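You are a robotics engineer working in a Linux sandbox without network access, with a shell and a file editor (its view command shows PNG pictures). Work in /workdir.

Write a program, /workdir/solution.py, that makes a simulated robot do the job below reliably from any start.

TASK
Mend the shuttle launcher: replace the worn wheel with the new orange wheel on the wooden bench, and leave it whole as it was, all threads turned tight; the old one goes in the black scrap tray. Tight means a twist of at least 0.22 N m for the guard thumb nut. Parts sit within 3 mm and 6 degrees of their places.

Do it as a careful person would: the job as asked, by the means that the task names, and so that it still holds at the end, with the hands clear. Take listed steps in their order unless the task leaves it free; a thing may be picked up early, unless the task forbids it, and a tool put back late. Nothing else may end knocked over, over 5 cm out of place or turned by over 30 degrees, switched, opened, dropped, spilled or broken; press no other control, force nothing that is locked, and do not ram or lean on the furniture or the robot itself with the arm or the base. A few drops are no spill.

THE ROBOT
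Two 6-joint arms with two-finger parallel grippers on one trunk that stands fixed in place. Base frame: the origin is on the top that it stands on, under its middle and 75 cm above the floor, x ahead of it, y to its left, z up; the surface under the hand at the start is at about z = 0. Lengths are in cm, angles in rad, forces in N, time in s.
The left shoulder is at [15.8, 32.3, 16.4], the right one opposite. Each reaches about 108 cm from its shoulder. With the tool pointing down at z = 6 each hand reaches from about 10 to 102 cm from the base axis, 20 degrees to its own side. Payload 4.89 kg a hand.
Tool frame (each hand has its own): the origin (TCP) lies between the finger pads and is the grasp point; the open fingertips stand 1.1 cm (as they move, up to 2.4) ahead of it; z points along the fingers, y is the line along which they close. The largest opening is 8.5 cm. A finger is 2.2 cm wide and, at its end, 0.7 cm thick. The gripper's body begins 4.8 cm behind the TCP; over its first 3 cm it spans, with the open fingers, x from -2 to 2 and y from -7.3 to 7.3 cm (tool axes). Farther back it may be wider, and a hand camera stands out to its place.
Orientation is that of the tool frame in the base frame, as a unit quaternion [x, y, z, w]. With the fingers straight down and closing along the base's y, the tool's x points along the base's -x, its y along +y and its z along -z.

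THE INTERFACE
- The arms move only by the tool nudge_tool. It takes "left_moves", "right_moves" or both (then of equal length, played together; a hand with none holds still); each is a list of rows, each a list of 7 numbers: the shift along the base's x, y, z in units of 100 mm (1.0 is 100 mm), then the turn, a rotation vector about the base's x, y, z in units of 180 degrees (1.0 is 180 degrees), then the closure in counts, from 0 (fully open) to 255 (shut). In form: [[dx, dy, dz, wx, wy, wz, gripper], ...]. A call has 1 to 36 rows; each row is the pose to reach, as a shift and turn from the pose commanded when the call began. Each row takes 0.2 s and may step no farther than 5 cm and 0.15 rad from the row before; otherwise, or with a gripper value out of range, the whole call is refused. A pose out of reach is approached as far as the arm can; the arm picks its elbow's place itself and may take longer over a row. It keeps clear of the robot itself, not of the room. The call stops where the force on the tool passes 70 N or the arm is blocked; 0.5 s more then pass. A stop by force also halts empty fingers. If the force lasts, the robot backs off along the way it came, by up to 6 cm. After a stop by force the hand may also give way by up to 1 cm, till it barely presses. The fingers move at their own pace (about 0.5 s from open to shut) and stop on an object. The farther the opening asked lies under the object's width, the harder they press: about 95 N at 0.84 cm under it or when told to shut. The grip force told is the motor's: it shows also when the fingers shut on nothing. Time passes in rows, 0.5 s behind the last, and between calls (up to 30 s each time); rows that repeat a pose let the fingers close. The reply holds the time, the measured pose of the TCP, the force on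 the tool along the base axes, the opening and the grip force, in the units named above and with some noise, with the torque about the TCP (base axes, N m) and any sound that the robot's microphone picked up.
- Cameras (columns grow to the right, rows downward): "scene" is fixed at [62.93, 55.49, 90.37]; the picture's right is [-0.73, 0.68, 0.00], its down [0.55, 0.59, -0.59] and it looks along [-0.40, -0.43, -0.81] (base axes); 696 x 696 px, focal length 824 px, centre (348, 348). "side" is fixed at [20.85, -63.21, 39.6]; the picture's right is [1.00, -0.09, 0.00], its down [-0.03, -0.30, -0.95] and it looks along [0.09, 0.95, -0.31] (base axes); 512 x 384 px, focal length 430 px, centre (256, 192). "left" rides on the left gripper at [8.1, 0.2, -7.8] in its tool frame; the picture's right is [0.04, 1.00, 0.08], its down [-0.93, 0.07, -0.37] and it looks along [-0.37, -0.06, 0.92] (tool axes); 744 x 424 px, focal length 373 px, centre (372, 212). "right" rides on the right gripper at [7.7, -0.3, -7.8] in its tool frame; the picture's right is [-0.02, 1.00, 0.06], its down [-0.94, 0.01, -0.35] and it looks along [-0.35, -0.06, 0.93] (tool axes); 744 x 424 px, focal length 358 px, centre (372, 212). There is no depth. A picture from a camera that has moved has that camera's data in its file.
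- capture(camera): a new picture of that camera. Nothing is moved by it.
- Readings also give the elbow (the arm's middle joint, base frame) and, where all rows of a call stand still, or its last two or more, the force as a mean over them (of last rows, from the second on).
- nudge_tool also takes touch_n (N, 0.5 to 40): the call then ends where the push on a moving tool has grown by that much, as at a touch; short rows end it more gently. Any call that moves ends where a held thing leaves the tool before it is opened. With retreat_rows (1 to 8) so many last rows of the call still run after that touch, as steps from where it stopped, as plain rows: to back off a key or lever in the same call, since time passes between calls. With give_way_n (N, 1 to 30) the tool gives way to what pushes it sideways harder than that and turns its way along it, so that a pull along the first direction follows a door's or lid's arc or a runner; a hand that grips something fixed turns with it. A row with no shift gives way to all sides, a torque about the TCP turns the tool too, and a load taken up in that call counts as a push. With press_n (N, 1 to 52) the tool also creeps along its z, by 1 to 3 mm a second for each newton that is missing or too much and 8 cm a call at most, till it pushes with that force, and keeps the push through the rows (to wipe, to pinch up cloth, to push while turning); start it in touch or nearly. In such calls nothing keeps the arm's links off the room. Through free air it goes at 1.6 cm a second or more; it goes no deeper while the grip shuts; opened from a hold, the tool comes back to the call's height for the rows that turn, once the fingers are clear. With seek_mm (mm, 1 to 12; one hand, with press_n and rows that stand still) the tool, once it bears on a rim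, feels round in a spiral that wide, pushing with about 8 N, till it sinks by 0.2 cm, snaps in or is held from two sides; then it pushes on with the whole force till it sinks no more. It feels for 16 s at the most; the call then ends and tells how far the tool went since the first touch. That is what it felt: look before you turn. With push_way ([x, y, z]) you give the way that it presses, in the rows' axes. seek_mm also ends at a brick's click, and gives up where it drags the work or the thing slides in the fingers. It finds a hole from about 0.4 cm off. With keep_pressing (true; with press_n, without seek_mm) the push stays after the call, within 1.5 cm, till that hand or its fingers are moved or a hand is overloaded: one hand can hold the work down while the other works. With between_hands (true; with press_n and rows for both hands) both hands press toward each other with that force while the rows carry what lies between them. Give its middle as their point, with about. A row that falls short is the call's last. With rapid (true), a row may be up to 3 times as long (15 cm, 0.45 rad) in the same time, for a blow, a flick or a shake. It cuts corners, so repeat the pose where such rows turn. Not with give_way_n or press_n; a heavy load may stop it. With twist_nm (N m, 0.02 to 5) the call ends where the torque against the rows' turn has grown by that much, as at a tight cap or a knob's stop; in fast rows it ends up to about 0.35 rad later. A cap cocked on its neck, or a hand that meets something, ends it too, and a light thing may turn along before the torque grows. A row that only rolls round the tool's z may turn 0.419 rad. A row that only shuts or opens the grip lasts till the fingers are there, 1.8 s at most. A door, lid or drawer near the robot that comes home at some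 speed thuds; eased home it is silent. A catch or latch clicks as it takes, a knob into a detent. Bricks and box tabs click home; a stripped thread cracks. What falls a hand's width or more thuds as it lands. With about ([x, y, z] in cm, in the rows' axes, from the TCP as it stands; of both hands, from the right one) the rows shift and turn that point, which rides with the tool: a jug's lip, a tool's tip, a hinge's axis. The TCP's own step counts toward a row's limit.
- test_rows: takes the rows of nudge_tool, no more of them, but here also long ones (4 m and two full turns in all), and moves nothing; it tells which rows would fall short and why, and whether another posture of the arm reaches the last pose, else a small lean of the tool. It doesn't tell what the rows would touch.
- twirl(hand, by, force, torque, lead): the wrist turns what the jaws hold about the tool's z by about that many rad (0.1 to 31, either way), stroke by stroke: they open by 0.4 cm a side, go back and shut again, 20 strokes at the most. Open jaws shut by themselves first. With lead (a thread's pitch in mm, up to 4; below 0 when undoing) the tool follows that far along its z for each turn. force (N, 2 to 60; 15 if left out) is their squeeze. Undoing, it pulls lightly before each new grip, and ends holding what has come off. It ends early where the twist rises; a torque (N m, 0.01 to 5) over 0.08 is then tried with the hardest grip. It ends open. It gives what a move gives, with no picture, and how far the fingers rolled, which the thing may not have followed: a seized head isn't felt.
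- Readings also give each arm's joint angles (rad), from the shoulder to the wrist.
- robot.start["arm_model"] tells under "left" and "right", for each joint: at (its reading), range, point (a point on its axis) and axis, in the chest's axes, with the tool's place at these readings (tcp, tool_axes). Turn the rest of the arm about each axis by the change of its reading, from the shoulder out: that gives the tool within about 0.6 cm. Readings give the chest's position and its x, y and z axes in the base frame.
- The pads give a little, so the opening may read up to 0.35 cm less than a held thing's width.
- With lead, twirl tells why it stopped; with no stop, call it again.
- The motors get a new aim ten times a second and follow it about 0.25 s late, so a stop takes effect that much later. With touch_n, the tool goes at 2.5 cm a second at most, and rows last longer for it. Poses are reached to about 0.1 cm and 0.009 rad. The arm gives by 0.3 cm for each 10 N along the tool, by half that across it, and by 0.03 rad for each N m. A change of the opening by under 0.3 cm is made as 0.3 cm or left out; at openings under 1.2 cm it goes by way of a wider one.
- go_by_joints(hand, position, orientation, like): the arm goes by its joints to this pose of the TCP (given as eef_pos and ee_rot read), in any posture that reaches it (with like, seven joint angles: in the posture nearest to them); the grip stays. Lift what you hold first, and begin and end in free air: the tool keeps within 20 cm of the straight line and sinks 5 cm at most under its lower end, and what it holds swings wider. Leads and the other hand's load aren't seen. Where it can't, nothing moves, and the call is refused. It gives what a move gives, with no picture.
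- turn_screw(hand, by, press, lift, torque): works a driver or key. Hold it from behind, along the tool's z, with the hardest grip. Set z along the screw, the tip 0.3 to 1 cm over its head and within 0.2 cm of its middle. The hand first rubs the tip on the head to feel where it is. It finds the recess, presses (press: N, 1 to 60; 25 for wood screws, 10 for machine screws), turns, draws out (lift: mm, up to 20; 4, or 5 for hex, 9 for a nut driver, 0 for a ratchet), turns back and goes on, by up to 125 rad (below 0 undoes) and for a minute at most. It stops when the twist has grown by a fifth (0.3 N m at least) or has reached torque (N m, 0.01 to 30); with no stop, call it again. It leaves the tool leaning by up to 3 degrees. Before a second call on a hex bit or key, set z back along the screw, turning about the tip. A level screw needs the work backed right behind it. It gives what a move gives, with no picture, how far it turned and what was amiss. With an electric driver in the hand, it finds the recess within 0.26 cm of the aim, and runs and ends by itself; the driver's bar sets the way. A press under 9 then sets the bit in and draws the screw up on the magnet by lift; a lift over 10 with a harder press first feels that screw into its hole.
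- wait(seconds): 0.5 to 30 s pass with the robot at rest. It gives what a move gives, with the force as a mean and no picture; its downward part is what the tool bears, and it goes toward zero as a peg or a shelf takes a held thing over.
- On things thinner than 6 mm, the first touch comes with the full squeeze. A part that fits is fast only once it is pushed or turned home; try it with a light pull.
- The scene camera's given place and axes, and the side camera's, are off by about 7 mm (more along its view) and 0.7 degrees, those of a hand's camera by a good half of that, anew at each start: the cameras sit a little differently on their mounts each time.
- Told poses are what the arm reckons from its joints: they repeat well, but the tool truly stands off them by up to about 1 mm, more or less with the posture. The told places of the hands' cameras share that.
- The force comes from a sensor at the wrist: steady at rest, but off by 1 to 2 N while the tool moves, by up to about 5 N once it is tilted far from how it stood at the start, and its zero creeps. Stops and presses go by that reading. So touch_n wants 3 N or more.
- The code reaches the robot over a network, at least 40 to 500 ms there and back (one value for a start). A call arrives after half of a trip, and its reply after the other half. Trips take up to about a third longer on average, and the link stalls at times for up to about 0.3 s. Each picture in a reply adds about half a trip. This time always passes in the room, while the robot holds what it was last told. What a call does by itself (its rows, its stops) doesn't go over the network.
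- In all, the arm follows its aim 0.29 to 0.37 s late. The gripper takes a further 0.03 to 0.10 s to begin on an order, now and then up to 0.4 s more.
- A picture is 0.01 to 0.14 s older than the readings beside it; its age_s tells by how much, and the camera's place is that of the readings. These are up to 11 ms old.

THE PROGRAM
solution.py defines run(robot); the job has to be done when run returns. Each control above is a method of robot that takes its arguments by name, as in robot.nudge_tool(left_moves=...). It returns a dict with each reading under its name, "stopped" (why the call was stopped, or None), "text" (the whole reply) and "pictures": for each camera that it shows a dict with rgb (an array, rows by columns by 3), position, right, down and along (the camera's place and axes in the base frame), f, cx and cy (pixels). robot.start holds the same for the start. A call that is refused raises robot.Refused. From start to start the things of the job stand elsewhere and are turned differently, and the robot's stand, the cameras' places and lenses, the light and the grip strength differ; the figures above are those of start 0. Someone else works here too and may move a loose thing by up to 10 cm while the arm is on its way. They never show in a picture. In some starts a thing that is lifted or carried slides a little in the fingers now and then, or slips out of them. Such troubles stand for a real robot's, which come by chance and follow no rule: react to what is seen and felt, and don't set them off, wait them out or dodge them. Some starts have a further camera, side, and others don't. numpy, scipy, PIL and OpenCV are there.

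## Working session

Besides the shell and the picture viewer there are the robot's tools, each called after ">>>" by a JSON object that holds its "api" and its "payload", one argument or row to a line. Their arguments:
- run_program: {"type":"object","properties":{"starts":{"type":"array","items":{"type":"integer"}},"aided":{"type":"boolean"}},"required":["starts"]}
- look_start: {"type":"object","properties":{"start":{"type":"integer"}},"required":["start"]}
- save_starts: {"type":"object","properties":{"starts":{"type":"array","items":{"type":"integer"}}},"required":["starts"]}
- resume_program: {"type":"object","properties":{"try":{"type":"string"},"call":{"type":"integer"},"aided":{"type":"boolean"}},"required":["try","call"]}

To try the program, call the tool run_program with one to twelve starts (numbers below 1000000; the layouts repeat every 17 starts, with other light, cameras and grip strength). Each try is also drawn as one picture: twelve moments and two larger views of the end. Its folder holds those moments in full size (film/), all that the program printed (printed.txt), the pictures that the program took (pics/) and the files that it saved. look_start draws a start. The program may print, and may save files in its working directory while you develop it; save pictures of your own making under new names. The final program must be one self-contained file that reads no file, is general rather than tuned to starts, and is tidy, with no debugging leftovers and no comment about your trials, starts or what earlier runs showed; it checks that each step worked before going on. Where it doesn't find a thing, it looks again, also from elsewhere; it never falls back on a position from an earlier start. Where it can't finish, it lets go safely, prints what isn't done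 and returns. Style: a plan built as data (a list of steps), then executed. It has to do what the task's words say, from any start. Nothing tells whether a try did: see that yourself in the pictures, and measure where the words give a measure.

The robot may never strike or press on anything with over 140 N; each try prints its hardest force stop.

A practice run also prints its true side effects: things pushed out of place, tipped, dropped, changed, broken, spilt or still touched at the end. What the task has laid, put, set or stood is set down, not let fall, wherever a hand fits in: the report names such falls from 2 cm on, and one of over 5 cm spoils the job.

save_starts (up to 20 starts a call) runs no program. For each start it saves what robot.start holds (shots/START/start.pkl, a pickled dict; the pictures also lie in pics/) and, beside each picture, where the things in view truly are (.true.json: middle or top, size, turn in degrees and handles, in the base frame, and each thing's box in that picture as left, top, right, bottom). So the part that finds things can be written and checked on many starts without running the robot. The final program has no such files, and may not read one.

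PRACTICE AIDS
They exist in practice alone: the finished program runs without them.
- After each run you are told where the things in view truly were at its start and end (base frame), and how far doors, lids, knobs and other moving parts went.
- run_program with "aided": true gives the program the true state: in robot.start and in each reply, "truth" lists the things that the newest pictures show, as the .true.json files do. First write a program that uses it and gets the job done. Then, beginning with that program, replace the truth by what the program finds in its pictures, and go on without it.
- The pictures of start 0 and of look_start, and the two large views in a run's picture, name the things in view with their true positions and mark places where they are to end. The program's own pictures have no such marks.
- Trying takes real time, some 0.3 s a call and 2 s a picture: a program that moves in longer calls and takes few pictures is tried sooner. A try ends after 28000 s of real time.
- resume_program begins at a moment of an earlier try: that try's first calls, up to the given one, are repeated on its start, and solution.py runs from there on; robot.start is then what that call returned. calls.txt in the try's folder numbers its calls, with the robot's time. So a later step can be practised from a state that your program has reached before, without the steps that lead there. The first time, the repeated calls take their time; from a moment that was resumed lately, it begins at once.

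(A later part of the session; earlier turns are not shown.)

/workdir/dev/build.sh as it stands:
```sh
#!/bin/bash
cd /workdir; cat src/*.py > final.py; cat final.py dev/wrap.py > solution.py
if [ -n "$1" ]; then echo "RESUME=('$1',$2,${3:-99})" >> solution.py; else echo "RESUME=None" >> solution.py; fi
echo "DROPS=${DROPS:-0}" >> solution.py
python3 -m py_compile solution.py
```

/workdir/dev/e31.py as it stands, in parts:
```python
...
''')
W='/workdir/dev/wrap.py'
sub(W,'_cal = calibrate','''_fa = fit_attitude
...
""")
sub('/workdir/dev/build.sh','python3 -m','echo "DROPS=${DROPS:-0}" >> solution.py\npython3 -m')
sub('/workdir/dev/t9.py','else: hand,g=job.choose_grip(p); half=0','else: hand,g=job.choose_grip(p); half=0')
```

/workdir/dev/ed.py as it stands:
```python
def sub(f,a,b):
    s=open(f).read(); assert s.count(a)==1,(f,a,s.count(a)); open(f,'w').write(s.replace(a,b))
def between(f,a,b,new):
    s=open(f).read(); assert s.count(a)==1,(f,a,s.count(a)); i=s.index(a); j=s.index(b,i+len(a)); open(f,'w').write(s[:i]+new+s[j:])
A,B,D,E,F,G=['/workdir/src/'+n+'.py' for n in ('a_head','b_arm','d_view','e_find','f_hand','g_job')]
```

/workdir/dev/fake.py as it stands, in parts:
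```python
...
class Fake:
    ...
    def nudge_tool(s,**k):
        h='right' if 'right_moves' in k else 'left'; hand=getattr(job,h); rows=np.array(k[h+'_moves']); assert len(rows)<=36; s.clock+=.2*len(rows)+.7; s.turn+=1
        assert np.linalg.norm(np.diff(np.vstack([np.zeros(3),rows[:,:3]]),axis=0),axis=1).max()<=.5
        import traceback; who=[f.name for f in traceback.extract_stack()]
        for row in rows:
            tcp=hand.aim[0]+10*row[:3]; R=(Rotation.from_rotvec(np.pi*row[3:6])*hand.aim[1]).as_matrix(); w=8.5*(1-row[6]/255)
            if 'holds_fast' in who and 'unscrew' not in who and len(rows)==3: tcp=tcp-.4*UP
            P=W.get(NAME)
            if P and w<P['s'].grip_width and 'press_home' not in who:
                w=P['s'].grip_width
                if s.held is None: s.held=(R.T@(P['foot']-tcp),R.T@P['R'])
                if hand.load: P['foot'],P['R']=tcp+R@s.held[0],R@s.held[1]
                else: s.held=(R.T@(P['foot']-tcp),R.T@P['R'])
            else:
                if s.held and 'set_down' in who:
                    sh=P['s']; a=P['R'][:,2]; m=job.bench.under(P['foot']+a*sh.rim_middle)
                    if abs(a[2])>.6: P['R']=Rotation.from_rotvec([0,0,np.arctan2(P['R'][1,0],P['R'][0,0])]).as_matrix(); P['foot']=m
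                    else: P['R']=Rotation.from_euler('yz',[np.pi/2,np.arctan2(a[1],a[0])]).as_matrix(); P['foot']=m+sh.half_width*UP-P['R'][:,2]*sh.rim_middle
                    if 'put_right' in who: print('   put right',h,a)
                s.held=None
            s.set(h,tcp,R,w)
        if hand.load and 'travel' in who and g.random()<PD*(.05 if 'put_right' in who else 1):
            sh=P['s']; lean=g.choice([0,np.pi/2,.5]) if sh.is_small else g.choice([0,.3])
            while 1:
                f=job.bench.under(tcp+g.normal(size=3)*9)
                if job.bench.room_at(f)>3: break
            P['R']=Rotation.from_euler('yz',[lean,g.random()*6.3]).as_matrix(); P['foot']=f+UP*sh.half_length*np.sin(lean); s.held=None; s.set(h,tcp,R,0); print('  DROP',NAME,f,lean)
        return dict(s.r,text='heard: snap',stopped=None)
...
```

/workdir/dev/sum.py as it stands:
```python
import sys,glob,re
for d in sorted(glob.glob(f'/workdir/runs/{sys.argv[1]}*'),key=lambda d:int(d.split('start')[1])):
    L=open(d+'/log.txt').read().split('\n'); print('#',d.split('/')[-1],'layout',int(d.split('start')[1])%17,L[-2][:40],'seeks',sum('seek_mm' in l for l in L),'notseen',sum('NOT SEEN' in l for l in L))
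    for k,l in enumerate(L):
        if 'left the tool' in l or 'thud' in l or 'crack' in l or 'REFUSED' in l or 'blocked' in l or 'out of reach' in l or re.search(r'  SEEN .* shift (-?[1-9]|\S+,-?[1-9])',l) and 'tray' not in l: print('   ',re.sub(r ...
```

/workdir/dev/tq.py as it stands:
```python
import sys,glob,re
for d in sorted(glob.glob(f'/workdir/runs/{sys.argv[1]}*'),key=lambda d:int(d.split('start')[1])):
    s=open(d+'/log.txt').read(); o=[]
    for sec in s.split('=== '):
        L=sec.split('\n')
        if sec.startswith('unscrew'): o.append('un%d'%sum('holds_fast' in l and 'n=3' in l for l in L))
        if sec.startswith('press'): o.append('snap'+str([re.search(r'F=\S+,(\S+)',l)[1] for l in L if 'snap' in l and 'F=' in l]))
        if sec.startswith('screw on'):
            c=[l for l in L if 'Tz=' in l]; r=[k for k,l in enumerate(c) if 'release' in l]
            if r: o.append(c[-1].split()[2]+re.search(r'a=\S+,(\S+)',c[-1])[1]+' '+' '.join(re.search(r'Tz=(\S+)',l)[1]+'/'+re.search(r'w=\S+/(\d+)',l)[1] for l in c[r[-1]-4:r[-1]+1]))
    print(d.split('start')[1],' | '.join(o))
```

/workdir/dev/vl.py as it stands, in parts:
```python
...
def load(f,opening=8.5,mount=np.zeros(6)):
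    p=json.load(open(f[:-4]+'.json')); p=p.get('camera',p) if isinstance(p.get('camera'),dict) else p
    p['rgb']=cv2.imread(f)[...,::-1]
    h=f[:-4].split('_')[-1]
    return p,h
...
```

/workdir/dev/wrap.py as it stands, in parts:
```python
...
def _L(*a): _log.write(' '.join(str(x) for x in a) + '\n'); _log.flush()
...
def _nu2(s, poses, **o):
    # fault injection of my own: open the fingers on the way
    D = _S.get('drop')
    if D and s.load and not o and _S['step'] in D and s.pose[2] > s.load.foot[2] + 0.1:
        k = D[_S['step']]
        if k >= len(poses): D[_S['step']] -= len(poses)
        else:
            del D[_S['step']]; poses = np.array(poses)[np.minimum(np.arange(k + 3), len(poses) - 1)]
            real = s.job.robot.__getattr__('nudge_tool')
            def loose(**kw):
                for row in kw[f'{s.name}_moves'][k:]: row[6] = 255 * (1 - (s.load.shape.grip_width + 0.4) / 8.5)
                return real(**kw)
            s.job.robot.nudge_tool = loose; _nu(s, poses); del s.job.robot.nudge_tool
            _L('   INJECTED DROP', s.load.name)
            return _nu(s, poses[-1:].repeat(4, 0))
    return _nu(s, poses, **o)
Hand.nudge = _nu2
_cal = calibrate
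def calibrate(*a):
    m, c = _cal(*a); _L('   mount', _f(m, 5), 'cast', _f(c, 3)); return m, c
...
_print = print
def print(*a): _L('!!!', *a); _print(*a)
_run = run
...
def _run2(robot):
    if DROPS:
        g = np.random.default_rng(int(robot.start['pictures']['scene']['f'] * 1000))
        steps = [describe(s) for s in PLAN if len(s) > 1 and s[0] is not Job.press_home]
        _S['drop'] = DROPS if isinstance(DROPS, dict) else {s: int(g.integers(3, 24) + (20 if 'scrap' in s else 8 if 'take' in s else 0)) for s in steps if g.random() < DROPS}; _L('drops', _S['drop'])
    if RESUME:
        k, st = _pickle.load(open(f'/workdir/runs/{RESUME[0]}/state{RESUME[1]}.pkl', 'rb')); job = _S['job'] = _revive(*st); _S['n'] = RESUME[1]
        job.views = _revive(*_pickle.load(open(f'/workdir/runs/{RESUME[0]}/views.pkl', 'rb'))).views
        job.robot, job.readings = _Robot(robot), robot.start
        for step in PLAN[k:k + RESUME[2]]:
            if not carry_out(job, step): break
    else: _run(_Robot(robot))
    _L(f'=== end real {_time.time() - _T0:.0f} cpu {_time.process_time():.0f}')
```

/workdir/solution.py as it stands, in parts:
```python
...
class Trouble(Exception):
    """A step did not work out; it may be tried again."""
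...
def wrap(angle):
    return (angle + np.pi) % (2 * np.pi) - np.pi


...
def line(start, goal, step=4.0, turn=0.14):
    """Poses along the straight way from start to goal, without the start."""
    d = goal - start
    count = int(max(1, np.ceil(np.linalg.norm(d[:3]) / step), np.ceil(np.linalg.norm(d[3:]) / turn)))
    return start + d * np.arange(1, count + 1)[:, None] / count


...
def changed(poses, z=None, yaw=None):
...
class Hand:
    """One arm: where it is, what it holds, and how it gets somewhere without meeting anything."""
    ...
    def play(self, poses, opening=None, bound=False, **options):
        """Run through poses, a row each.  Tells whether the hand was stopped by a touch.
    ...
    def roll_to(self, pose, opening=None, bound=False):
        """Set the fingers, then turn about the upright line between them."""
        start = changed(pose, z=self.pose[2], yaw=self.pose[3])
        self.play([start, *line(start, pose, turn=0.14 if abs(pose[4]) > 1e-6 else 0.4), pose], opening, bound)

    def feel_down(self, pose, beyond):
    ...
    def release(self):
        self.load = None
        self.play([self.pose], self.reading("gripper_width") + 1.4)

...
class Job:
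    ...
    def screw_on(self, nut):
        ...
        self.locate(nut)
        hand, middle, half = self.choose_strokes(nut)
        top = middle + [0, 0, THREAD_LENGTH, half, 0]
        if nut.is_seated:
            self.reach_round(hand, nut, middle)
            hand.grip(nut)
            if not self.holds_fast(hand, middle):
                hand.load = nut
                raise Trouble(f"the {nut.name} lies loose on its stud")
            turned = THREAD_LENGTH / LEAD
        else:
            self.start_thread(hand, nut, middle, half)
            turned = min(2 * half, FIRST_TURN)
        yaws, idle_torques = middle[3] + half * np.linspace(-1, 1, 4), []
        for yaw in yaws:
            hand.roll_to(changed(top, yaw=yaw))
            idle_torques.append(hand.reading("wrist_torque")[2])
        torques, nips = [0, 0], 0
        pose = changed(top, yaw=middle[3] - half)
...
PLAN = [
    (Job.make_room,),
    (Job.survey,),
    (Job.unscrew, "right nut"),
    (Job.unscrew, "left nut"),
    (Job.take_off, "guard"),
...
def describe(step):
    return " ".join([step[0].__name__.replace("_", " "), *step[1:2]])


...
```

View /workdir/runs/030_start1003/film.png

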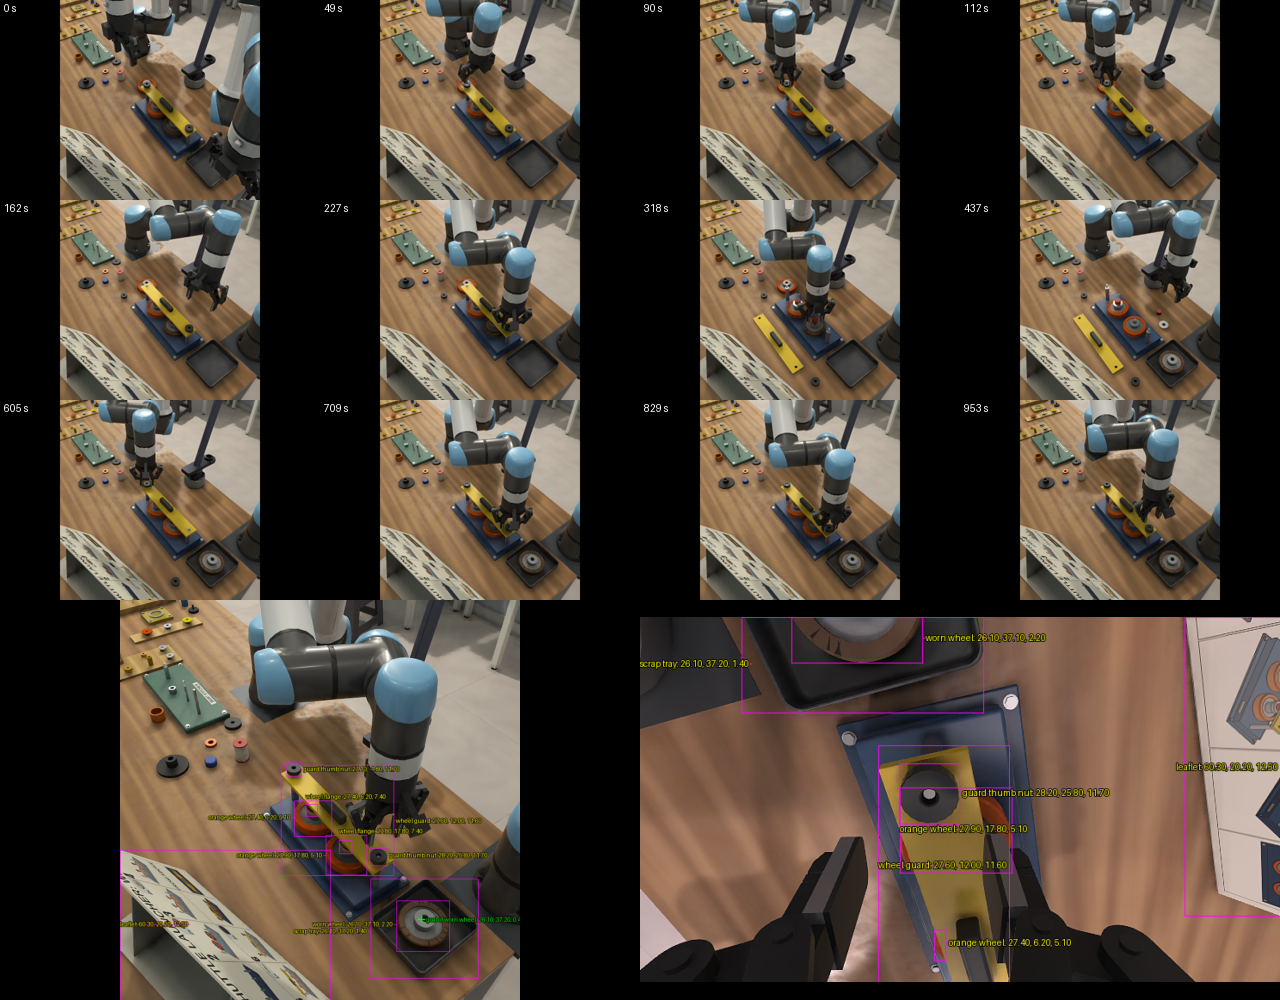

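```bash
cd /workdir; python3 - <<'E'
import sys; sys.path.insert(0,'dev')
from ed import *
sub(F,'''        """Set the fingers, then turn about the upright line between them."""
        start = changed(pose, z=self.pose[2], yaw=self.pose[3])
        self.play([start, *line(start, pose, turn=0.14 if abs(pose[4]) > 1e-6 else 0.4), pose], opening, bound)
''','''        """Set the fingers, then turn about the upright line between them.  Only pure rolls may take long rows."""
        start = changed(pose, z=self.pose[2], yaw=self.pose[3])
        rows = line(start, pose) if abs(pose[4]) > 1e-6 else line(start, pose, 0.04, 0.4)
        self.play([start, *rows, pose], opening, bound)
''')
sub(G,'''                raise Trouble(f"the {nut.name} lies loose on its stud")
''','''                raise Trouble(f"the {nut.name} lies loose on its stud")
            hand.release()
''')
sub('/workdir/dev/fake.py','''        import traceback;''','''        _t=Rotation.from_rotvec(np.pi*np.vstack([np.zeros(3),rows[:,3:6]])); _a=(_t[1:]*_t[:-1].inv()).magnitude(); _d=np.linalg.norm(np.diff(np.vstack([np.zeros(3),rows[:,:3]]),axis=0),axis=1)
        assert ((_a<=.15)|((_a<=.419)&(_d<.005))).all()
        import traceback;''')
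sub('/workdir/dev/wrap.py','''    # fault injection of my own: open the fingers on the way
''','''    K = _S.get('cut', {})
    if _S['step'] in K:
        K[_S['step']] -= 1
        if K[_S['step']] < 0: del K[_S['step']]; raise Trouble('CUT')
    # fault injection of my own: open the fingers on the way
''')
sub('/workdir/dev/wrap.py','''    if DROPS:
''','''    if CUTS:
        g = np.random.default_rng(int(robot.start['pictures']['scene']['f'] * 1000))
        _S['cut'] = {describe(s): int(g.integers(1, 34 if 'screw' in describe(s) else 6 if 'press' in describe(s) else 13)) for s in PLAN if len(s) > 1 and g.random() < (0.9 if 'screw' in describe(s) else CUTS)}
        if abs(robot.start['pictures']['scene']['f'] - SPARE) < 0.06: _S['cut'] = {}
        _L('cuts', _S['cut'])
    if DROPS:
''')
sub('/workdir/dev/wrap.py','''_cal = calibrate
''','''_ro = Hand.roll_to
def _ro2(s, pose, *a, **k):
    n = max(1, np.ceil(abs(pose[3] - s.pose[3]) / 0.4))
    if abs(pose[4]) < 1e-6 and abs(pose[3] - s.pose[3]) / n > 0.15 and abs(pose[2] - s.pose[2]) / n > 0.04: _L('   OLD ROWS: shift', abs(pose[2] - s.pose[2]) / n, 'turn', abs(pose[3] - s.pose[3]) / n)
    return _ro(s, pose, *a, **k)
Hand.roll_to = _ro2
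_cal = calibrate
''')
sub('/workdir/dev/wrap.py','''def print(*a): _L('!!!', *a); _print(*a)''','''def print(*a): _L('!!!', *a); 'CUT' in a[0] or _print(*a)''')
sub('/workdir/dev/build.sh','''python3 -m py''','''echo "CUTS=${CUTS:-0}; SPARE=${SPARE:-0}" >> solution.py
python3 -m py''')
E
F=$(python3 -c "
import json;p=json.load(open('runs/030_start1003/pics/000_scene.json'));p=p.get('camera',p) if isinstance(p.get('camera'),dict) else p;print(p['f'])"); echo $F
CUTS=0.6 SPARE=$F dev/build.sh; tail -3 solution.py; (python3 dev/fake.py runs/025_start4 1 0 & python3 dev/fake.py runs/025_start0 1 0; wait) 2>&1 | tail -4
```

```text
820.9
RESUME=None
DROPS=0
CUTS=0.6; SPARE=820.9
runs/025_start4 END True 614 13
runs/025_start0 END True 560 13
```

>>> {"api": "run_program", "payload": {
  "starts": [1003,221,223,224,227,230,233,236],
  "aided": true
}}

```text
start 1003: the program ran to its end; ended at 792 s after 322 calls; force stops 0; side effects: none; picture: runs/031_start1003/film.png
truly, at the start (base frame, cm): wheel guard middle [27.6, 12.0, 11.6], turned -92.0 degrees; orange wheel middle [21.5, -10.5, 1.8], turned 129.0 degrees; wheel flange middle [27.9, 17.8, 7.4], turned -92.0 degrees; orange wheel middle [27.4, 6.2, 5.1], turned -92.0 degrees; wheel flange middle [27.4, 6.2, 7.4], turned -92.0 degrees; guard thumb nut middle [28.2, 25.8, 11.7], turned -92.0 degrees; guard thumb nut middle [27.1, -1.8, 11.7], turned -92.0 degrees; worn wheel middle [27.9, 17.8, 5.1], turned -92.0 degrees; black scrap tray top [26.1, 37.2, 0.4], turned -90.0 degrees; scrap tray middle [26.1, 37.2, 1.4], turned -90.0 degrees; leaflet middle [60.3, 20.2, 12.5], turned -79.0 degrees; thread spool middle [28.1, -23.6, 2.6], turned 106.0 degrees
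truly, at the end (base frame, cm): wheel guard middle [27.6, 12.1, 11.6], turned -92.0 degrees; orange wheel middle [27.9, 17.8, 5.1], turned 140.0 degrees; wheel flange middle [27.9, 17.8, 7.4], turned -94.0 degrees; orange wheel middle [27.4, 6.2, 5.1], turned -92.0 degrees; wheel flange middle [27.4, 6.2, 7.4], turned -92.0 degrees; guard thumb nut middle [28.2, 25.8, 11.7], turned -129.0 degrees; guard thumb nut middle [27.1, -1.8, 11.7], turned 49.0 degrees; worn wheel middle [26.1, 37.2, 2.2], turned -92.0 degrees; black scrap tray top [26.1, 37.2, 0.4], turned -90.0 degrees; thread spool middle [28.1, -23.6, 2.6], turned 106.0 degrees; spool cap middle [35.5, -26.4, 0.8], turned 80.0 degrees; bronze ring middle [31.8, -33.2, 0.4], turned 81.0 degrees; hand wheel middle [43.6, -31.1, 1.5], turned 93.0 degrees
The launcher is mended.

start 221: the program ran to its end; ended at 1008 s after 419 calls; force stops 0; side effects: none; picture: runs/031_start221/film.png
truly, at the start (base frame, cm): wheel guard middle [27.6, 12.0, 11.6], turned -92.0 degrees; orange wheel middle [21.5, -10.5, 1.8], turned 129.0 degrees; orange wheel middle [27.4, 6.2, 5.1], turned -92.0 degrees; guard thumb nut middle [28.2, 25.8, 11.7], turned -92.0 degrees; guard thumb nut middle [27.1, -1.8, 11.7], turned -92.0 degrees; worn wheel middle [27.9, 17.8, 5.1], turned -92.0 degrees; black scrap tray top [26.1, 37.2, 0.4], turned -90.0 degrees; leaflet middle [60.3, 20.2, 12.5], turned -79.0 degrees; light switch rocker middle [78.5, 60.1, 44.3], turned to 7.0 degrees (shut -7.0, open 7.0); thread spool middle [28.1, -23.6, 2.6], turned 106.0 degrees; scrap tray middle [26.1, 37.2, 1.4], turned -90.0 degrees; spool cap middle [35.4, -26.4, 0.8], turned 80.0 degrees
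truly, at the end (base frame, cm): wheel guard middle [27.7, 12.0, 11.6], turned -92.0 degrees; orange wheel middle [27.9, 17.8, 5.1], turned 159.0 degrees; orange wheel middle [27.4, 6.2, 5.1], turned -92.0 degrees; guard thumb nut middle [28.2, 25.8, 11.7], turned -148.0 degrees; guard thumb nut middle [27.1, -1.8, 11.7], turned 56.0 degrees; worn wheel middle [26.1, 37.3, 2.2], turned -92.0 degrees; black scrap tray top [26.1, 37.2, 0.4], turned -90.0 degrees; thread spool middle [28.1, -23.6, 2.6], turned 106.0 degrees; spool cap middle [35.4, -26.4, 0.8], turned 80.0 degrees; bronze ring middle [31.8, -33.2, 0.4], turned 81.0 degrees; hand wheel middle [43.5, -31.1, 1.5], turned 93.0 degrees
truly, parts that move: light switch rocker turns from -7 (shut) to 7 (open) degrees: 7 at the start, 7 to 7 on the way, 7 at the end
The launcher is mended.

start 223: the program ran to its end; ended at 1260 s after 513 calls; force stops 0; side effects: none; picture: runs/031_start223/film.png
truly, at the start (base frame, cm): wheel guard middle [25.6, 35.7, 10.6], turned -85.0 degrees; orange wheel middle [25.1, 41.1, 4.6], turned -85.0 degrees; wheel flange middle [25.1, 41.1, 6.7], turned -85.0 degrees; orange wheel middle [23.5, 7.6, 1.6], turned -23.0 degrees; wheel flange middle [26.0, 30.3, 6.7], turned -85.0 degrees; guard thumb nut middle [24.5, 48.5, 10.8], turned -85.0 degrees; guard thumb nut middle [26.6, 22.8, 10.8], turned -85.0 degrees; worn wheel middle [26.0, 30.3, 4.6], turned -85.0 degrees; black scrap tray top [21.0, 62.0, 0.3], turned -98.0 degrees; leaflet middle [60.6, 26.0, 12.2], turned -96.0 degrees; spool cap middle [39.4, -4.6, 0.6], turned 129.0 degrees; thread spool middle [28.8, -0.5, 2.6], turned 131.0 degrees; scrap tray middle [21.0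, 62.0, 1.3], turned -98.0 degrees; hand wheel middle [44.8, -10.3, 1.3], turned 80.0 degrees; cork chuck middle [43.1, -20.7, 1.2], turned 130.0 degrees
truly, at the end (base frame, cm): wheel guard middle [25.6, 35.6, 10.6], turned -85.0 degrees; orange wheel middle [25.1, 41.1, 4.6], turned -85.0 degrees; wheel flange middle [25.1, 41.1, 6.7], turned -85.0 degrees; orange wheel middle [26.0, 30.3, 4.6], turned -33.0 degrees; wheel flange middle [26.0, 30.3, 6.7], turned -84.0 degrees; spindle cap middle [25.1, 41.1, 8.0], turned -85.0 degrees; guard thumb nut middle [24.5, 48.5, 10.8], turned -59.0 degrees; guard thumb nut middle [26.6, 22.8, 10.8], turned -123.0 degrees; worn wheel middle [20.9, 61.9, 2.0], turned -105.0 degrees; black scrap tray top [21.0, 62.0, 0.3], turned -98.0 degrees; bronze ring middle [36.0, -14.6, 0.2], turned 129.0 degrees; thread spool middle [28.8, -0.5, 2.6], turned 131.0 degrees; spool seat middle [26.4, -14.3, 0.3], turned 86.0 degrees; spool cap middle [39.4, -4.6, 0.6], turned 129.0 degrees; cork chuck middle [43.1, -20.7, 1.2], turned 130.0 degrees; hand wheel middle [44.8, -10.3, 1.3], turned 80.0 degrees
The launcher is mended.

start 224: the program ran to its end; ended at 1198 s after 497 calls; force stops 1, the hardest at 76 N; side effects: none; picture: runs/031_start224/film.png
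truly, at the start (base frame, cm): wheel guard middle [27.3, 39.9, 11.1], turned -90.0 degrees; orange wheel middle [39.8, 6.5, 1.7], turned -17.0 degrees; wheel flange middle [27.3, 45.5, 7.1], turned -90.0 degrees; orange wheel middle [27.2, 34.3, 4.9], turned -90.0 degrees; wheel flange middle [27.2, 34.3, 7.1], turned -90.0 degrees; spindle cap middle [27.3, 45.5, 8.3], turned -90.0 degrees; guard thumb nut middle [27.4, 53.2, 11.3], turned -90.0 degrees; guard thumb nut middle [27.2, 26.5, 11.3], turned -90.0 degrees; worn wheel middle [27.3, 45.5, 4.9], turned -90.0 degrees; black scrap tray top [25.2, 67.2, 0.3], turned -75.0 degrees; hand wheel middle [44.8, -5.0, 1.5], turned 76.0 degrees; leaflet middle [59.9, 29.1, 12.9], turned -82.0 degrees; cork chuck middle [41.9, -12.5, 1.3], turned 85.0 degrees; spool cap middle [34.4, 0.3, 0.7], turned 90.0 degrees; leaflet middle [63.1, -28.4, 12.9], turned -90.0 degrees; bronze ring middle [32.6, -7.5, 0.4], turned 97.0 degrees
truly, at the end (base frame, cm): wheel guard middle [27.2, 39.9, 11.1], turned -90.0 degrees; orange wheel middle [27.3, 45.4, 4.9], turned -66.0 degrees; wheel flange middle [27.3, 45.5, 7.1], turned -89.0 degrees; orange wheel middle [27.2, 34.3, 4.9], turned -90.0 degrees; wheel flange middle [27.2, 34.3, 7.1], turned -90.0 degrees; spindle cap middle [27.3, 45.5, 8.3], turned -90.0 degrees; guard thumb nut middle [27.4, 53.2, 11.3], turned 143.0 degrees; guard thumb nut middle [27.2, 26.5, 11.3], turned 101.0 degrees; worn wheel middle [25.1, 67.3, 2.1], turned 19.0 degrees; black scrap tray top [25.2, 67.2, 0.3], turned -75.0 degrees; bronze ring middle [32.6, -7.5, 0.4], turned 97.0 degrees; cork chuck middle [41.9, -12.5, 1.3], turned 85.0 degrees; thread spool middle [27.8, 0.9, 2.5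], turned 113.0 degrees; spool seat middle [21.0, -11.9, 0.5], turned 91.0 degrees; spool cap middle [34.4, 0.3, 0.7], turned 90.0 degrees; hand wheel middle [44.8, -5.0, 1.5], turned 76.0 degrees
screw on left nut: the left nut slipped out of the fingers
The launcher is mended.

start 227: the program ran to its end; ended at 1042 s after 445 calls; force stops 0; side effects: none; picture: runs/031_start227/film.png
truly, at the start (base frame, cm): wheel guard middle [23.3, 9.1, 11.4], turned -92.0 degrees; orange wheel middle [23.5, 15.0, 4.8], turned -92.0 degrees; wheel flange middle [23.5, 15.0, 7.1], turned -92.0 degrees; orange wheel middle [22.9, -15.1, 1.5], turned -48.0 degrees; wheel flange middle [23.1, 3.2, 7.1], turned -92.0 degrees; guard thumb nut middle [23.8, 23.1, 11.5], turned -92.0 degrees; guard thumb nut middle [22.8, -4.9, 11.5], turned -92.0 degrees; worn wheel middle [23.1, 3.2, 4.8], turned -92.0 degrees; black scrap tray top [26.0, 35.6, 0.0], turned -79.0 degrees; light switch rocker middle [74.0, 57.4, 43.9], turned to 7.0 degrees (shut -7.0, open 7.0); leaflet middle [51.7, 10.8, 13.8], turned -85.0 degrees
truly, at the end (base frame, cm): wheel guard middle [23.4, 9.1, 11.4], turned -92.0 degrees; orange wheel middle [23.5, 15.0, 4.8], turned -92.0 degrees; wheel flange middle [23.5, 15.0, 7.1], turned -92.0 degrees; orange wheel middle [23.2, 3.3, 4.8], turned -59.0 degrees; wheel flange middle [23.2, 3.2, 7.1], turned -72.0 degrees; guard thumb nut middle [23.8, 23.1, 11.5], turned -61.0 degrees; guard thumb nut middle [22.8, -4.9, 11.5], turned -179.0 degrees; worn wheel middle [26.1, 35.7, 1.9], turned -92.0 degrees; black scrap tray top [26.0, 35.6, 0.0], turned -79.0 degrees; thread spool middle [24.0, -27.4, 2.3], turned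 64.0 degrees; spool cap middle [31.8, -29.0, 0.4], turned 61.0 degrees; leaflet middle [51.7, 10.8, 13.8], turned -85.0 degrees
truly, parts that move: light switch rocker turns from -7 (shut) to 7 (open) degrees: 7 at the start, 7 to 7 on the way, 7 at the end
The launcher is mended.

start 230: the program ran to its end; ended at 1356 s after 575 calls; force stops 0; side effects: none; picture: runs/031_start230/film.png
truly, at the start (base frame, cm): wheel guard middle [23.4, 40.4, 10.9], turned -85.0 degrees; orange wheel middle [22.9, 46.1, 4.5], turned -85.0 degrees; wheel flange middle [22.9, 46.1, 6.8], turned -85.0 degrees; orange wheel middle [3.3, 19.2, 1.3], turned -11.0 degrees; wheel flange middle [23.9, 34.7, 6.8], turned -85.0 degrees; spindle cap middle [22.9, 46.1, 8.1], turned -85.0 degrees; guard thumb nut middle [22.2, 54.0, 11.1], turned -85.0 degrees; spindle cap middle [23.9, 34.7, 8.1], turned -85.0 degrees; guard thumb nut middle [24.6, 26.8, 11.1], turned -85.0 degrees; worn wheel middle [23.9, 34.7, 4.5], turned -85.0 degrees; black scrap tray top [22.5, 67.6, -0.2], turned -73.0 degrees; hand wheel middle [43.3, 1.9, 1.0], turned 144.0 degrees; spool cap middle [33.2, 8.5, 0.2], turned 103.0 degrees; scrap tray middle [22.5, 67.6, 0.8], turned -73.0 degrees; thread spool middle [27.8, 6.7, 2.4], turned 137.0 degrees; bronze ring middle [32.1, -3.2, -0.2], turned 137.0 degrees
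truly, at the end (base frame, cm): wheel guard middle [23.4, 40.4, 10.9], turned -85.0 degrees; orange wheel middle [22.9, 46.1, 4.5], turned -85.0 degrees; wheel flange middle [22.9, 46.1, 6.8], turned -85.0 degrees; orange wheel middle [23.9, 34.8, 4.5], turned -52.0 degrees; wheel flange middle [23.9, 34.8, 6.8], turned -66.0 degrees; spindle cap middle [22.9, 46.1, 8.1], turned -85.0 degrees; guard thumb nut middle [22.2, 54.0, 11.1], turned -115.0 degrees; spindle cap middle [23.9, 34.7, 8.1], turned -66.0 degrees; guard thumb nut middle [24.6, 26.8, 11.1], turned -36.0 degrees; worn wheel middle [22.4, 67.6, 1.7], turned -135.0 degrees; black scrap tray top [22.5, 67.6, -0.2], turned -73.0 degrees; cork chuck middle [40.8, -17.3, 0.8], turned 71.0 degrees; spool seat middle [26.4, -5.3, -0.1], turned 71.0 degrees; bronze ring middle [32.1, -3.2, -0.2], turned 137.0 degrees; thread spool middle [27.8, 6.7, 2.4], turned 137.0 degrees; hand wheel middle [43.3, 1.9, 1.0], turned 144.0 degrees
fit guard: the guard slipped out of the fingers
The launcher is mended.

start 233: the program ran to its end; ended at 1028 s after 452 calls; force stops 0; side effects: none; picture: runs/031_start233/film.png
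truly, at the start (base frame, cm): wheel guard middle [23.4, 12.4, 11.4], turned -86.0 degrees; orange wheel middle [24.8, -12.3, 1.6], turned -133.0 degrees; wheel flange middle [23.0, 18.2, 7.2], turned -86.0 degrees; orange wheel middle [23.8, 6.6, 4.9], turned -86.0 degrees; wheel flange middle [23.8, 6.6, 7.2], turned -86.0 degrees; spindle cap middle [23.0, 18.2, 8.5], turned -86.0 degrees; guard thumb nut middle [22.4, 26.2, 11.5], turned -86.0 degrees; spindle cap middle [23.8, 6.6, 8.5], turned -86.0 degrees; guard thumb nut middle [24.4, -1.4, 11.5], turned -86.0 degrees; worn wheel middle [23.0, 18.2, 4.9], turned -86.0 degrees; black scrap tray top [23.6, 39.3, 0.2], turned -95.0 degrees; leaflet middle [46.0, 16.0, 12.3], turned -96.0 degrees; scrap tray middle [23.6, 39.3, 1.2], turned -95.0 degrees; spool cap middle [33.9, -20.8, 0.5], turned 145.0 degrees; thread spool middle [26.8, -23.2, 2.5], turned 54.0 degrees
truly, at the end (base frame, cm): wheel guard middle [23.3, 12.4, 11.4], turned -86.0 degrees; orange wheel middle [22.9, 18.2, 4.9], turned -114.0 degrees; wheel flange middle [23.0, 18.2, 7.2], turned 168.0 degrees; orange wheel middle [23.8, 6.6, 4.9], turned -86.0 degrees; wheel flange middle [23.8, 6.6, 7.2], turned -86.0 degrees; spindle cap middle [23.0, 18.2, 8.5], turned -76.0 degrees; guard thumb nut middle [22.4, 26.2, 11.5], turned 154.0 degrees; spindle cap middle [23.8, 6.6, 8.5], turned -86.0 degrees; guard thumb nut middle [24.4, -1.4, 11.5], turned 89.0 degrees; worn wheel middle [23.7, 39.2, 2.0], turned 166.0 degrees; black scrap tray top [23.6, 39.3, 0.2], turned -95.0 degrees; thread spool middle [26.8, -23.2, 2.5], turned 54.0 degrees; spool cap middle [33.9, -20.8, 0.5], turned 145.0 degrees; bronze ring middle [32.3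, -29.9, 0.1], turned 122.0 degrees; hand wheel middle [46.0, -31.2, 1.3], turned 49.0 degrees
scrap worn wheel: the worn wheel slipped out of the fingers
fit new wheel: the fingers did not close on the new wheel
The launcher is mended.

start 236: the program ran to its end; ended at 1088 s after 494 calls; force stops 0; side effects: none; picture: runs/031_start236/film.png
truly, at the start (base frame, cm): wheel guard middle [29.8, 32.0, 11.1], turned -94.0 degrees; orange wheel middle [30.2, 37.8, 4.6], turned -94.0 degrees; wheel flange middle [30.2, 37.8, 6.9], turned -94.0 degrees; orange wheel middle [22.8, 8.1, 1.3], turned -152.0 degrees; wheel flange middle [29.4, 26.2, 6.9], turned -94.0 degrees; guard thumb nut middle [30.7, 45.9, 11.3], turned -94.0 degrees; guard thumb nut middle [28.9, 18.1, 11.3], turned -94.0 degrees; worn wheel middle [29.4, 26.2, 4.6], turned -94.0 degrees; black scrap tray top [28.8, 58.5, -0.1], turned -110.0 degrees; thread spool middle [28.2, -4.5, 2.3], turned 97.0 degrees; leaflet middle [52.1, 24.7, 12.5], turned -107.0 degrees; spool cap middle [38.3, -4.6, 0.3], turned 135.0 degrees; light switch rocker middle [81.9, 78.6, 43.8], turned to 7.0 degrees (shut -7.0, open 7.0); bronze ring middle [31.7, -11.0, -0.1], turned 115.0 degrees; hand wheel middle [38.7, -17.4, 1.0], turned 94.0 degrees; scrap tray middle [28.8, 58.5, 0.9], turned -110.0 degrees
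truly, at the end (base frame, cm): wheel guard middle [29.8, 32.0, 11.1], turned -94.0 degrees; orange wheel middle [30.2, 37.8, 4.6], turned -94.0 degrees; wheel flange middle [30.2, 37.8, 6.9], turned -94.0 degrees; orange wheel middle [29.4, 26.2, 4.6], turned -172.0 degrees; wheel flange middle [29.4, 26.1, 6.9], turned 146.0 degrees; guard thumb nut middle [30.7, 45.9, 11.3], turned -168.0 degrees; guard thumb nut middle [28.9, 18.1, 11.3], turned 25.0 degrees; worn wheel middle [28.8, 58.5, 1.7], turned -84.0 degrees; black scrap tray top [28.8, 58.5, -0.1], turned -110.0 degrees; thread spool middle [28.2, -4.5, 2.3], turned 97.0 degrees; bronze ring middle [31.7, -11.0, -0.1], turned 115.0 degrees; hand wheel middle [38.7, -17.4, 1.0], turned 94.0 degrees; spool seat middle [23.0, -18.3, 0.0], turned 74.0 degrees; spool cap middle [38.3, -4.6, 0.3], turned 135.0 degrees; cork chuck middle [44.2, -26.4, 0.9], turned 123.0 degrees
truly, parts that move: light switch rocker turns from -7 (shut) to 7 (open) degrees: 7 at the start, 7 to 7 on the way, 7 at the end
fit flange: the fingers did not close on the flange
The launcher is mended.
```

```bash
cd /workdir; grep -c "CUT" runs/031_*/log.txt | tr '\n' ' '; echo; python3 dev/sum.py 031; python3 dev/tq.py 031; grep -A1 "OLD ROWS" runs/031_start1003/log.txt | cut -c1-150; grep -h -A1 "OLD ROWS" runs/031_start2*/log.txt | grep -v "^--" | paste - - | awk '{printf "%.3f %.2f %s %s\n",$4,$6,$10,$11}' | sort | tail -22; grep -B3 -A2 "70 N\|force on the tool passed\|76" runs/031_start224/log.txt | grep -B3 -A2 "stops so far" | cut -c1-240 | head -12
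```

```text
runs/031_start1003/log.txt:0 runs/031_start221/log.txt:9 runs/031_start223/log.txt:10 runs/031_start224/log.txt:10 runs/031_start227/log.txt:11 runs/031_start230/log.txt:8 runs/031_start233/log.txt:7 runs/031_start236/log.txt:8 
# 031_start221 layout 0 === end real 921 cpu 24 seeks 2 notseen 0
# 031_start223 layout 2 === end real 1149 cpu 27 seeks 0 notseen 0
# 031_start224 layout 3 === end real 1092 cpu 30 seeks 1 notseen 0
# 031_start227 layout 6 === end real 947 cpu 28 seeks 1 notseen 0
# 031_start230 layout 9 === end real 1249 cpu 34 seeks 0 notseen 0
    342 t=775 R _nu2<rise<pick_up n=8  p=36.54,46.58,16.42 a=-84.6,20.2 w=0.0/36 [guard off -0.14,-0.08,-15.78 yaw -82.0 tilt 3] heard: thud | stopped in row 8: the held thing left the tool
# 031_start233 layout 12 === end real 954 cpu 29 seeks 0 notseen 0
    181 t=420 R _nu2<rise<pick_up n=8  p=36.42,-34.45,9.89 a=30.3,10.0 w=0.0/50 [worn wheel off 0.08,0.05,-7.88 yaw -164.0 tilt 0] stopped in row 5: the held thing left the tool
       SEEN new wheel 18.91,-13.62,-0.13 shift -5.77,-1.32 [new wheel off -0.01,-0.08,-0.12 yaw -134.0 tilt 0]
# 031_start236 layout 15 === end real 1017 cpu 30 seeks 3 notseen 2
# 031_start1003 layout 0 === end real 770 cpu 16 seeks 1 notseen 0
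221 un7 | un7 | snap['39.4'] | R0.1 0.38/28 0.41/68 0.3/68 0.49/68 0.04/0 | R-0.1 0.03/0 0.03/28 0.42/24 0.45/24 0.02/0
223 un6 | un19 | snap['27.1'] | R-0.3 0.23/34 0.16/33 0.41/33 0.39/34 -0.01/0 | R-30.2 0.14/0 0.32/35 0.48/36 0.5/35 0.19/0
224 un6 | un12 | snap['26.9'] | R0.1 0.01/0 0.1/32 0.43/35 0.4/37 0.03/0 | L9.9 -0.04/32 -0.05/0 0.44/37 0.6/38 -0.02/0
227 un8 | un7 | snap['39.4'] | R-0.1 0.23/24 0.36/22 0.6/41 0.56/41 0.0/0 | R0.1 0.0/25 0.01/25 0.48/23 0.62/22 0.01/0
230 un6 | un28 | snap['27.1'] | R-0.1 0.09/42 0.23/40 0.42/40 0.49/41 -0.01/0 | L45.1 0.09/0 0.43/44 0.6/45 0.67/45 0.08/0
233 un6 | un6 | snap['14.3'] | R0.0 0.05/35 0.02/35 0.51/34 0.43/35 0.03/0 | R-0.1 0.18/29 0.29/29 0.39/62 0.41/62 0.02/0
236 un8 | un8 | snap['27.5'] | R-0.2 0.19/44 0.36/43 0.59/44 0.56/44 0.01/0 | L0.3 0.26/47 0.02/44 0.31/44 0.41/46 -0.02/0
1003 un7 | un7 | snap['14.2'] | R-0.0 0.18/40 0.16/31 0.41/52 0.63/52 0.01/0 | R0.1 0.18/51 0.28/49 0.55/49 0.63/49 0.02/0
   OLD ROWS: shift 0.048942476042538985 turn 0.23044621731456416
272 t=659 R _nu2<roll_to<_ro2 n=4  p=27.08,-1.84,13.12 a=44.6,-0.0 F=-0.7,-0.2,0.1 Tz=0.0 w=4.36/0  
--
   OLD ROWS: shift 0.05643950243128657 turn 0.38962862263292647
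290 t=703 R _nu2<roll_to<_ro2 n=10  p=28.10,25.78,12.10 a=6.5,-0.1 F=-0.7,-0.2,0.3 Tz=0.01 w=4.51/0  
0.041 0.36 _nu2<roll_to<_ro2 n=11
0.044 0.40 _nu2<roll_to<_ro2 n=5
0.046 0.38 _nu2<roll_to<_ro2 n=4
0.047 0.40 _nu2<roll_to<_ro2 n=5
0.052 0.40 _nu2<roll_to<_ro2 n=5
0.058 0.39 _nu2<roll_to<_ro2 n=10
0.061 0.39 _nu2<roll_to<_ro2 n=10
0.066 0.39 right nut:
0.067 0.40 _nu2<roll_to<_ro2 n=6
0.069 0.39 _nu2<roll_to<_ro2 n=11
0.092 0.37 _nu2<roll_to<_ro2 n=21
0.092 0.37 _nu2<roll_to<_ro2 n=21
0.094 0.37 _nu2<roll_to<_ro2 n=21
0.096 0.37 _nu2<roll_to<_ro2 n=22
0.098 0.37 _nu2<roll_to<_ro2 n=22
0.098 0.37 _nu2<roll_to<_ro2 n=22
0.099 0.37 _nu2<roll_to<_ro2 n=22
0.106 0.36 _nu2<roll_to<_ro2 n=24
416 t=990 L _nu2<feel_down<start_thread n=8 touch_n=4 p=27.38,53.25,11.51 a=54.9,10.1 F=0.2,-0.6,0.4 Tz=-0.03 w=2.88/92 [left nut off 0.02,-0.05,-0.11 yaw -172.0 tilt 0] stopped in row 8: TOUCH
417 t=995 L _nu2<start_thread<screw_on n=21 press_n=5.5 p=27.36,53.23,11.43 a=-109.6,10.2 F=-1.8,-0.8,5.5 Tz=0.01 w=2.88/92 [left nut off 0.04,-0.03,-0.13 yaw 23.0 tilt 0] 
!!! screw on left nut: CUT
418 t=996 L _nu2<rise<recover n=3  p=27.40,53.24,12.91 a=-109.9,9.5 F=-0.7,0.0,1.5 Tz=-0.04 w=0.0/52 [left nut off 0.00,-0.04,-1.60 yaw 25.0 tilt 0] stops so far: 1, the hardest at 76 N | stopped in row 3: the force on the tool passed its l
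!!! screw on left nut: the left nut slipped out of the fingers
419 t=998 L _nu2<release<recover n=1  p=27.38,53.26,12.61 a=-110.0,9.3 F=-1.9,-2.6,23.2 Tz=-0.05 w=1.32/1  stops so far: 1, the hardest at 76 N
420 t=999 L _nu2<rise<recover n=2  p=27.27,53.19,15.50 a=-110.0,8.8 F=-0.3,-0.2,-0.8 Tz=-0.04 w=1.28/0  stops so far: 1, the hardest at 76 N
421 t=1001 L _nu2<travel<look_at n=6  p=27.38,50.76,16.47 a=-90.0,30.0 F=-0.7,0.9,-0.8 Tz=-0.06 w=8.53/0  stops so far: 1, the hardest at 76 N
422 capture left capture<look_at<examine<spot<<genexpr>
423 t=1003 L _nu2<travel<look_at n=4  p=33.39,52.12,16.46 a=-105.3,15.0 F=-0.5,-0.1,-0.8 Tz=-0.03 w=8.53/0  stops so far: 1, the hardest at 76 N
424 capture left capture<look_at<examine<spot<<genexpr>
425 t=1006 L _nu2<travel<look_at n=9  p=24.00,53.73,16.44 a=-45.2,15.1 F=0.6,-0.3,0.1 Tz=-0.02 w=8.53/0  stops so far: 1, the hardest at 76 N
```

```bash
cd /workdir; for r in 029_start213 031_start223; do echo "# $r"; awk '/=== screw on left/,/=== stand/' runs/$r/log.txt > /tmp/s.txt; grep "roll_to<screw_on\|roll_to<_ro2" /tmp/s.txt | grep -v stroke | head -4 | sed 's/_nu2<//' | cut -c1-130; tail -17 /tmp/s.txt | sed 's/_nu2<//' | cut -c1-130; done
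```

```text
# 029_start213
375 t=964 L roll_to<screw_on n=3  p=22.09,54.00,11.20 a=-70.3,44.7 F=-0.1,2.1,1.2 Tz=0.08 w=4.39/0  
376 t=966 L roll_to<screw_on n=5  p=22.10,53.98,11.27 a=-46.6,45.1 F=-0.6,2.4,1.1 Tz=0.17 w=4.39/0  
377 t=968 L roll_to<screw_on n=5  p=22.14,54.01,11.29 a=-23.2,45.3 F=0.7,2.0,1.1 Tz=0.3 w=4.39/0  
378 t=970 L roll_to<screw_on n=5  p=22.17,53.96,11.27 a=-0.2,45.0 F=1.1,2.2,0.3 Tz=0.3 w=4.39/0  
431 t=1158 L roll_to<stroke n=11  p=22.15,53.95,10.58 a=-0.1,45.1 F=0.8,1.4,0.6 Tz=0.2 w=4.0/0  
432 t=1161 L roll_to<stroke n=11  p=22.16,54.00,10.60 a=-69.5,45.3 F=1.9,7.6,1.1 Tz=0.11 w=2.95/20  
433 t=1166 L roll_to<stroke n=11  p=22.14,53.97,10.55 a=0.3,45.0 F=0.6,1.6,1.0 Tz=0.23 w=4.07/0  
434 t=1169 L roll_to<stroke n=11  p=22.17,54.01,10.50 a=-69.6,45.0 F=4.2,7.3,0.4 Tz=0.28 w=2.99/25  
435 t=1173 L roll_to<stroke n=11  p=22.15,53.93,10.54 a=0.1,44.8 F=1.2,2.2,0.5 Tz=0.26 w=4.0/0  
436 t=1175 L roll_to<stroke n=3  p=22.09,53.99,10.55 a=-5.4,45.3 F=-1.5,5.8,1.2 Tz=0.47 w=2.99/22  
437 t=1176 L screw_on n=3  p=22.07,54.00,10.54 a=-10.9,45.3 F=-2.4,6.6,1.1 Tz=0.56 w=2.99/42  
438 t=1178 L screw_on n=3  p=22.11,54.04,10.54 a=-16.6,45.0 F=-1.4,6.4,2.2 Tz=0.65 w=3.02/42  
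439 t=1180 L screw_on n=3  p=22.09,54.06,10.52 a=-22.6,45.1 F=0.1,7.1,0.8 Tz=0.51 w=2.99/42  
440 t=1182 L screw_on n=3  p=22.04,54.07,10.52 a=-28.2,45.3 F=-1.4,8.0,1.6 Tz=0.48 w=2.95/40  
441 t=1183 L screw_on n=3  p=22.13,54.04,10.52 a=-33.6,45.0 F=0.4,6.5,0.6 Tz=0.73 w=2.92/40  
442 t=1185 L screw_on n=3  p=22.16,54.01,10.51 a=-39.2,45.0 F=1.3,5.0,0.6 Tz=0.89 w=2.95/40  
443 t=1187 L release<screw_on n=1  p=22.16,54.00,10.51 a=-39.5,45.1 F=0.8,2.8,0.7 Tz=0.33 w=4.36/0  
444 t=1188 L go_straight<screw_on n=2  p=22.22,53.96,12.34 a=-39.5,45.1 F=-0.3,2.5,0.2 Tz=0.25 w=4.36/0  
445 t=1190 L roll_to<screw_on n=3  p=22.13,53.96,12.23 a=-35.0,45.1 F=0.8,2.6,1.1 Tz=0.32 w=4.36/0  
446 t=1191 L rise<screw_on n=3  p=22.13,53.95,16.26 a=-35.1,45.0 F=0.3,2.4,1.1 Tz=0.28 w=4.36/0  
=== stand clear after call 446 real 1052 cpu 22
# 031_start223
430 t=1036 R roll_to<_ro2 n=3  p=24.68,48.44,10.81 a=49.9,-30.0 F=2.1,-0.8,-1.6 Tz=0.12 w=4.15/0  
431 t=1039 R roll_to<_ro2 n=7  p=24.57,48.48,11.35 a=83.2,-29.9 F=1.4,-0.8,-0.6 Tz=0.06 w=4.15/0  
432 t=1041 R roll_to<_ro2 n=7  p=24.63,48.51,11.31 a=116.7,-30.1 F=1.8,0.9,-0.1 Tz=0.12 w=4.15/0  
433 t=1043 R roll_to<_ro2 n=7  p=24.62,48.46,11.37 a=150.2,-29.7 F=0.1,2.6,1.2 Tz=0.14 w=4.15/0  
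497 t=1220 R screw_on n=8  p=24.50,48.48,10.49 a=58.1,-30.0 F=0.0,-3.0,-1.6 Tz=0.24 w=2.88/35  
498 t=1224 R roll_to<_ro2 n=14  p=24.57,48.49,10.55 a=150.0,-30.0 F=0.5,2.1,0.9 Tz=0.13 w=3.84/0  
499 t=1227 R roll_to<_ro2 n=8  p=24.53,48.47,10.56 a=104.1,-30.2 F=0.1,-4.3,-0.5 Tz=0.17 w=2.85/34  
500 t=1230 R screw_on n=8  p=24.50,48.47,10.52 a=58.4,-30.3 F=0.5,-3.8,-1.5 Tz=0.27 w=2.85/34  
501 t=1234 R roll_to<_ro2 n=14  p=24.59,48.49,10.51 a=150.3,-30.2 F=0.4,2.1,1.3 Tz=0.13 w=3.84/0  
502 t=1236 R roll_to<_ro2 n=8  p=24.52,48.46,10.51 a=103.8,-30.2 F=0.2,-3.9,-0.5 Tz=0.17 w=2.85/35  
503 t=1238 R screw_on n=8  p=24.47,48.47,10.49 a=58.4,-30.0 F=-0.4,-4.2,-0.8 Tz=0.28 w=2.85/35  
504 t=1240 R screw_on n=3  p=24.47,48.47,10.49 a=52.9,-29.9 F=-1.5,-2.4,-1.4 Tz=0.4 w=2.85/35  
505 t=1244 R roll_to<_ro2 n=15  p=24.56,48.49,10.49 a=150.1,-29.8 F=0.4,2.2,1.3 Tz=0.14 w=3.84/0  
506 t=1246 R roll_to<_ro2 n=3  p=24.57,48.48,10.51 a=144.4,-30.3 F=0.6,1.9,1.8 Tz=0.32 w=2.79/35  
507 t=1248 R screw_on n=3  p=24.59,48.48,10.51 a=139.2,-30.3 F=0.1,1.2,1.3 Tz=0.48 w=2.79/36  
508 t=1249 R screw_on n=3  p=24.58,48.47,10.51 a=133.5,-30.3 F=2.1,2.4,-0.4 Tz=0.5 w=2.79/35  
509 t=1251 R release<screw_on n=1  p=24.59,48.47,10.51 a=132.8,-30.1 F=1.6,1.9,-0.1 Tz=0.19 w=4.19/0  
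510 t=1252 R go_straight<screw_on n=2  p=24.57,48.46,12.35 a=132.8,-30.1 F=0.6,1.4,0.1 Tz=0.1 w=4.19/0  
511 t=1254 R roll_to<_ro2 n=7  p=24.59,48.47,12.30 a=100.0,-30.2 F=2.0,-0.1,-0.9 Tz=0.11 w=4.19/0  
512 t=1255 R rise<screw_on n=2  p=24.61,48.48,15.97 a=100.0,-30.2 F=1.8,0.9,-1.3 Tz=0.12 w=4.19/0  
=== stand clear after call 512 real 1146 cpu 27
```

```bash
cd /workdir; dev/build.sh; cp -r src bak/src6; cp final.py solution.py; python3 -m py_compile solution.py; wc -l solution.py; awk 'length>120{print FNR}' solution.py; grep -c -i -E "open\(|truth|pickle|debug|imwrite|CUTS" solution.py; md5sum solution.py
```

```text
1483 solution.py
0
062db2eccd7c362463271b75e74b5ff0  solution.py
```

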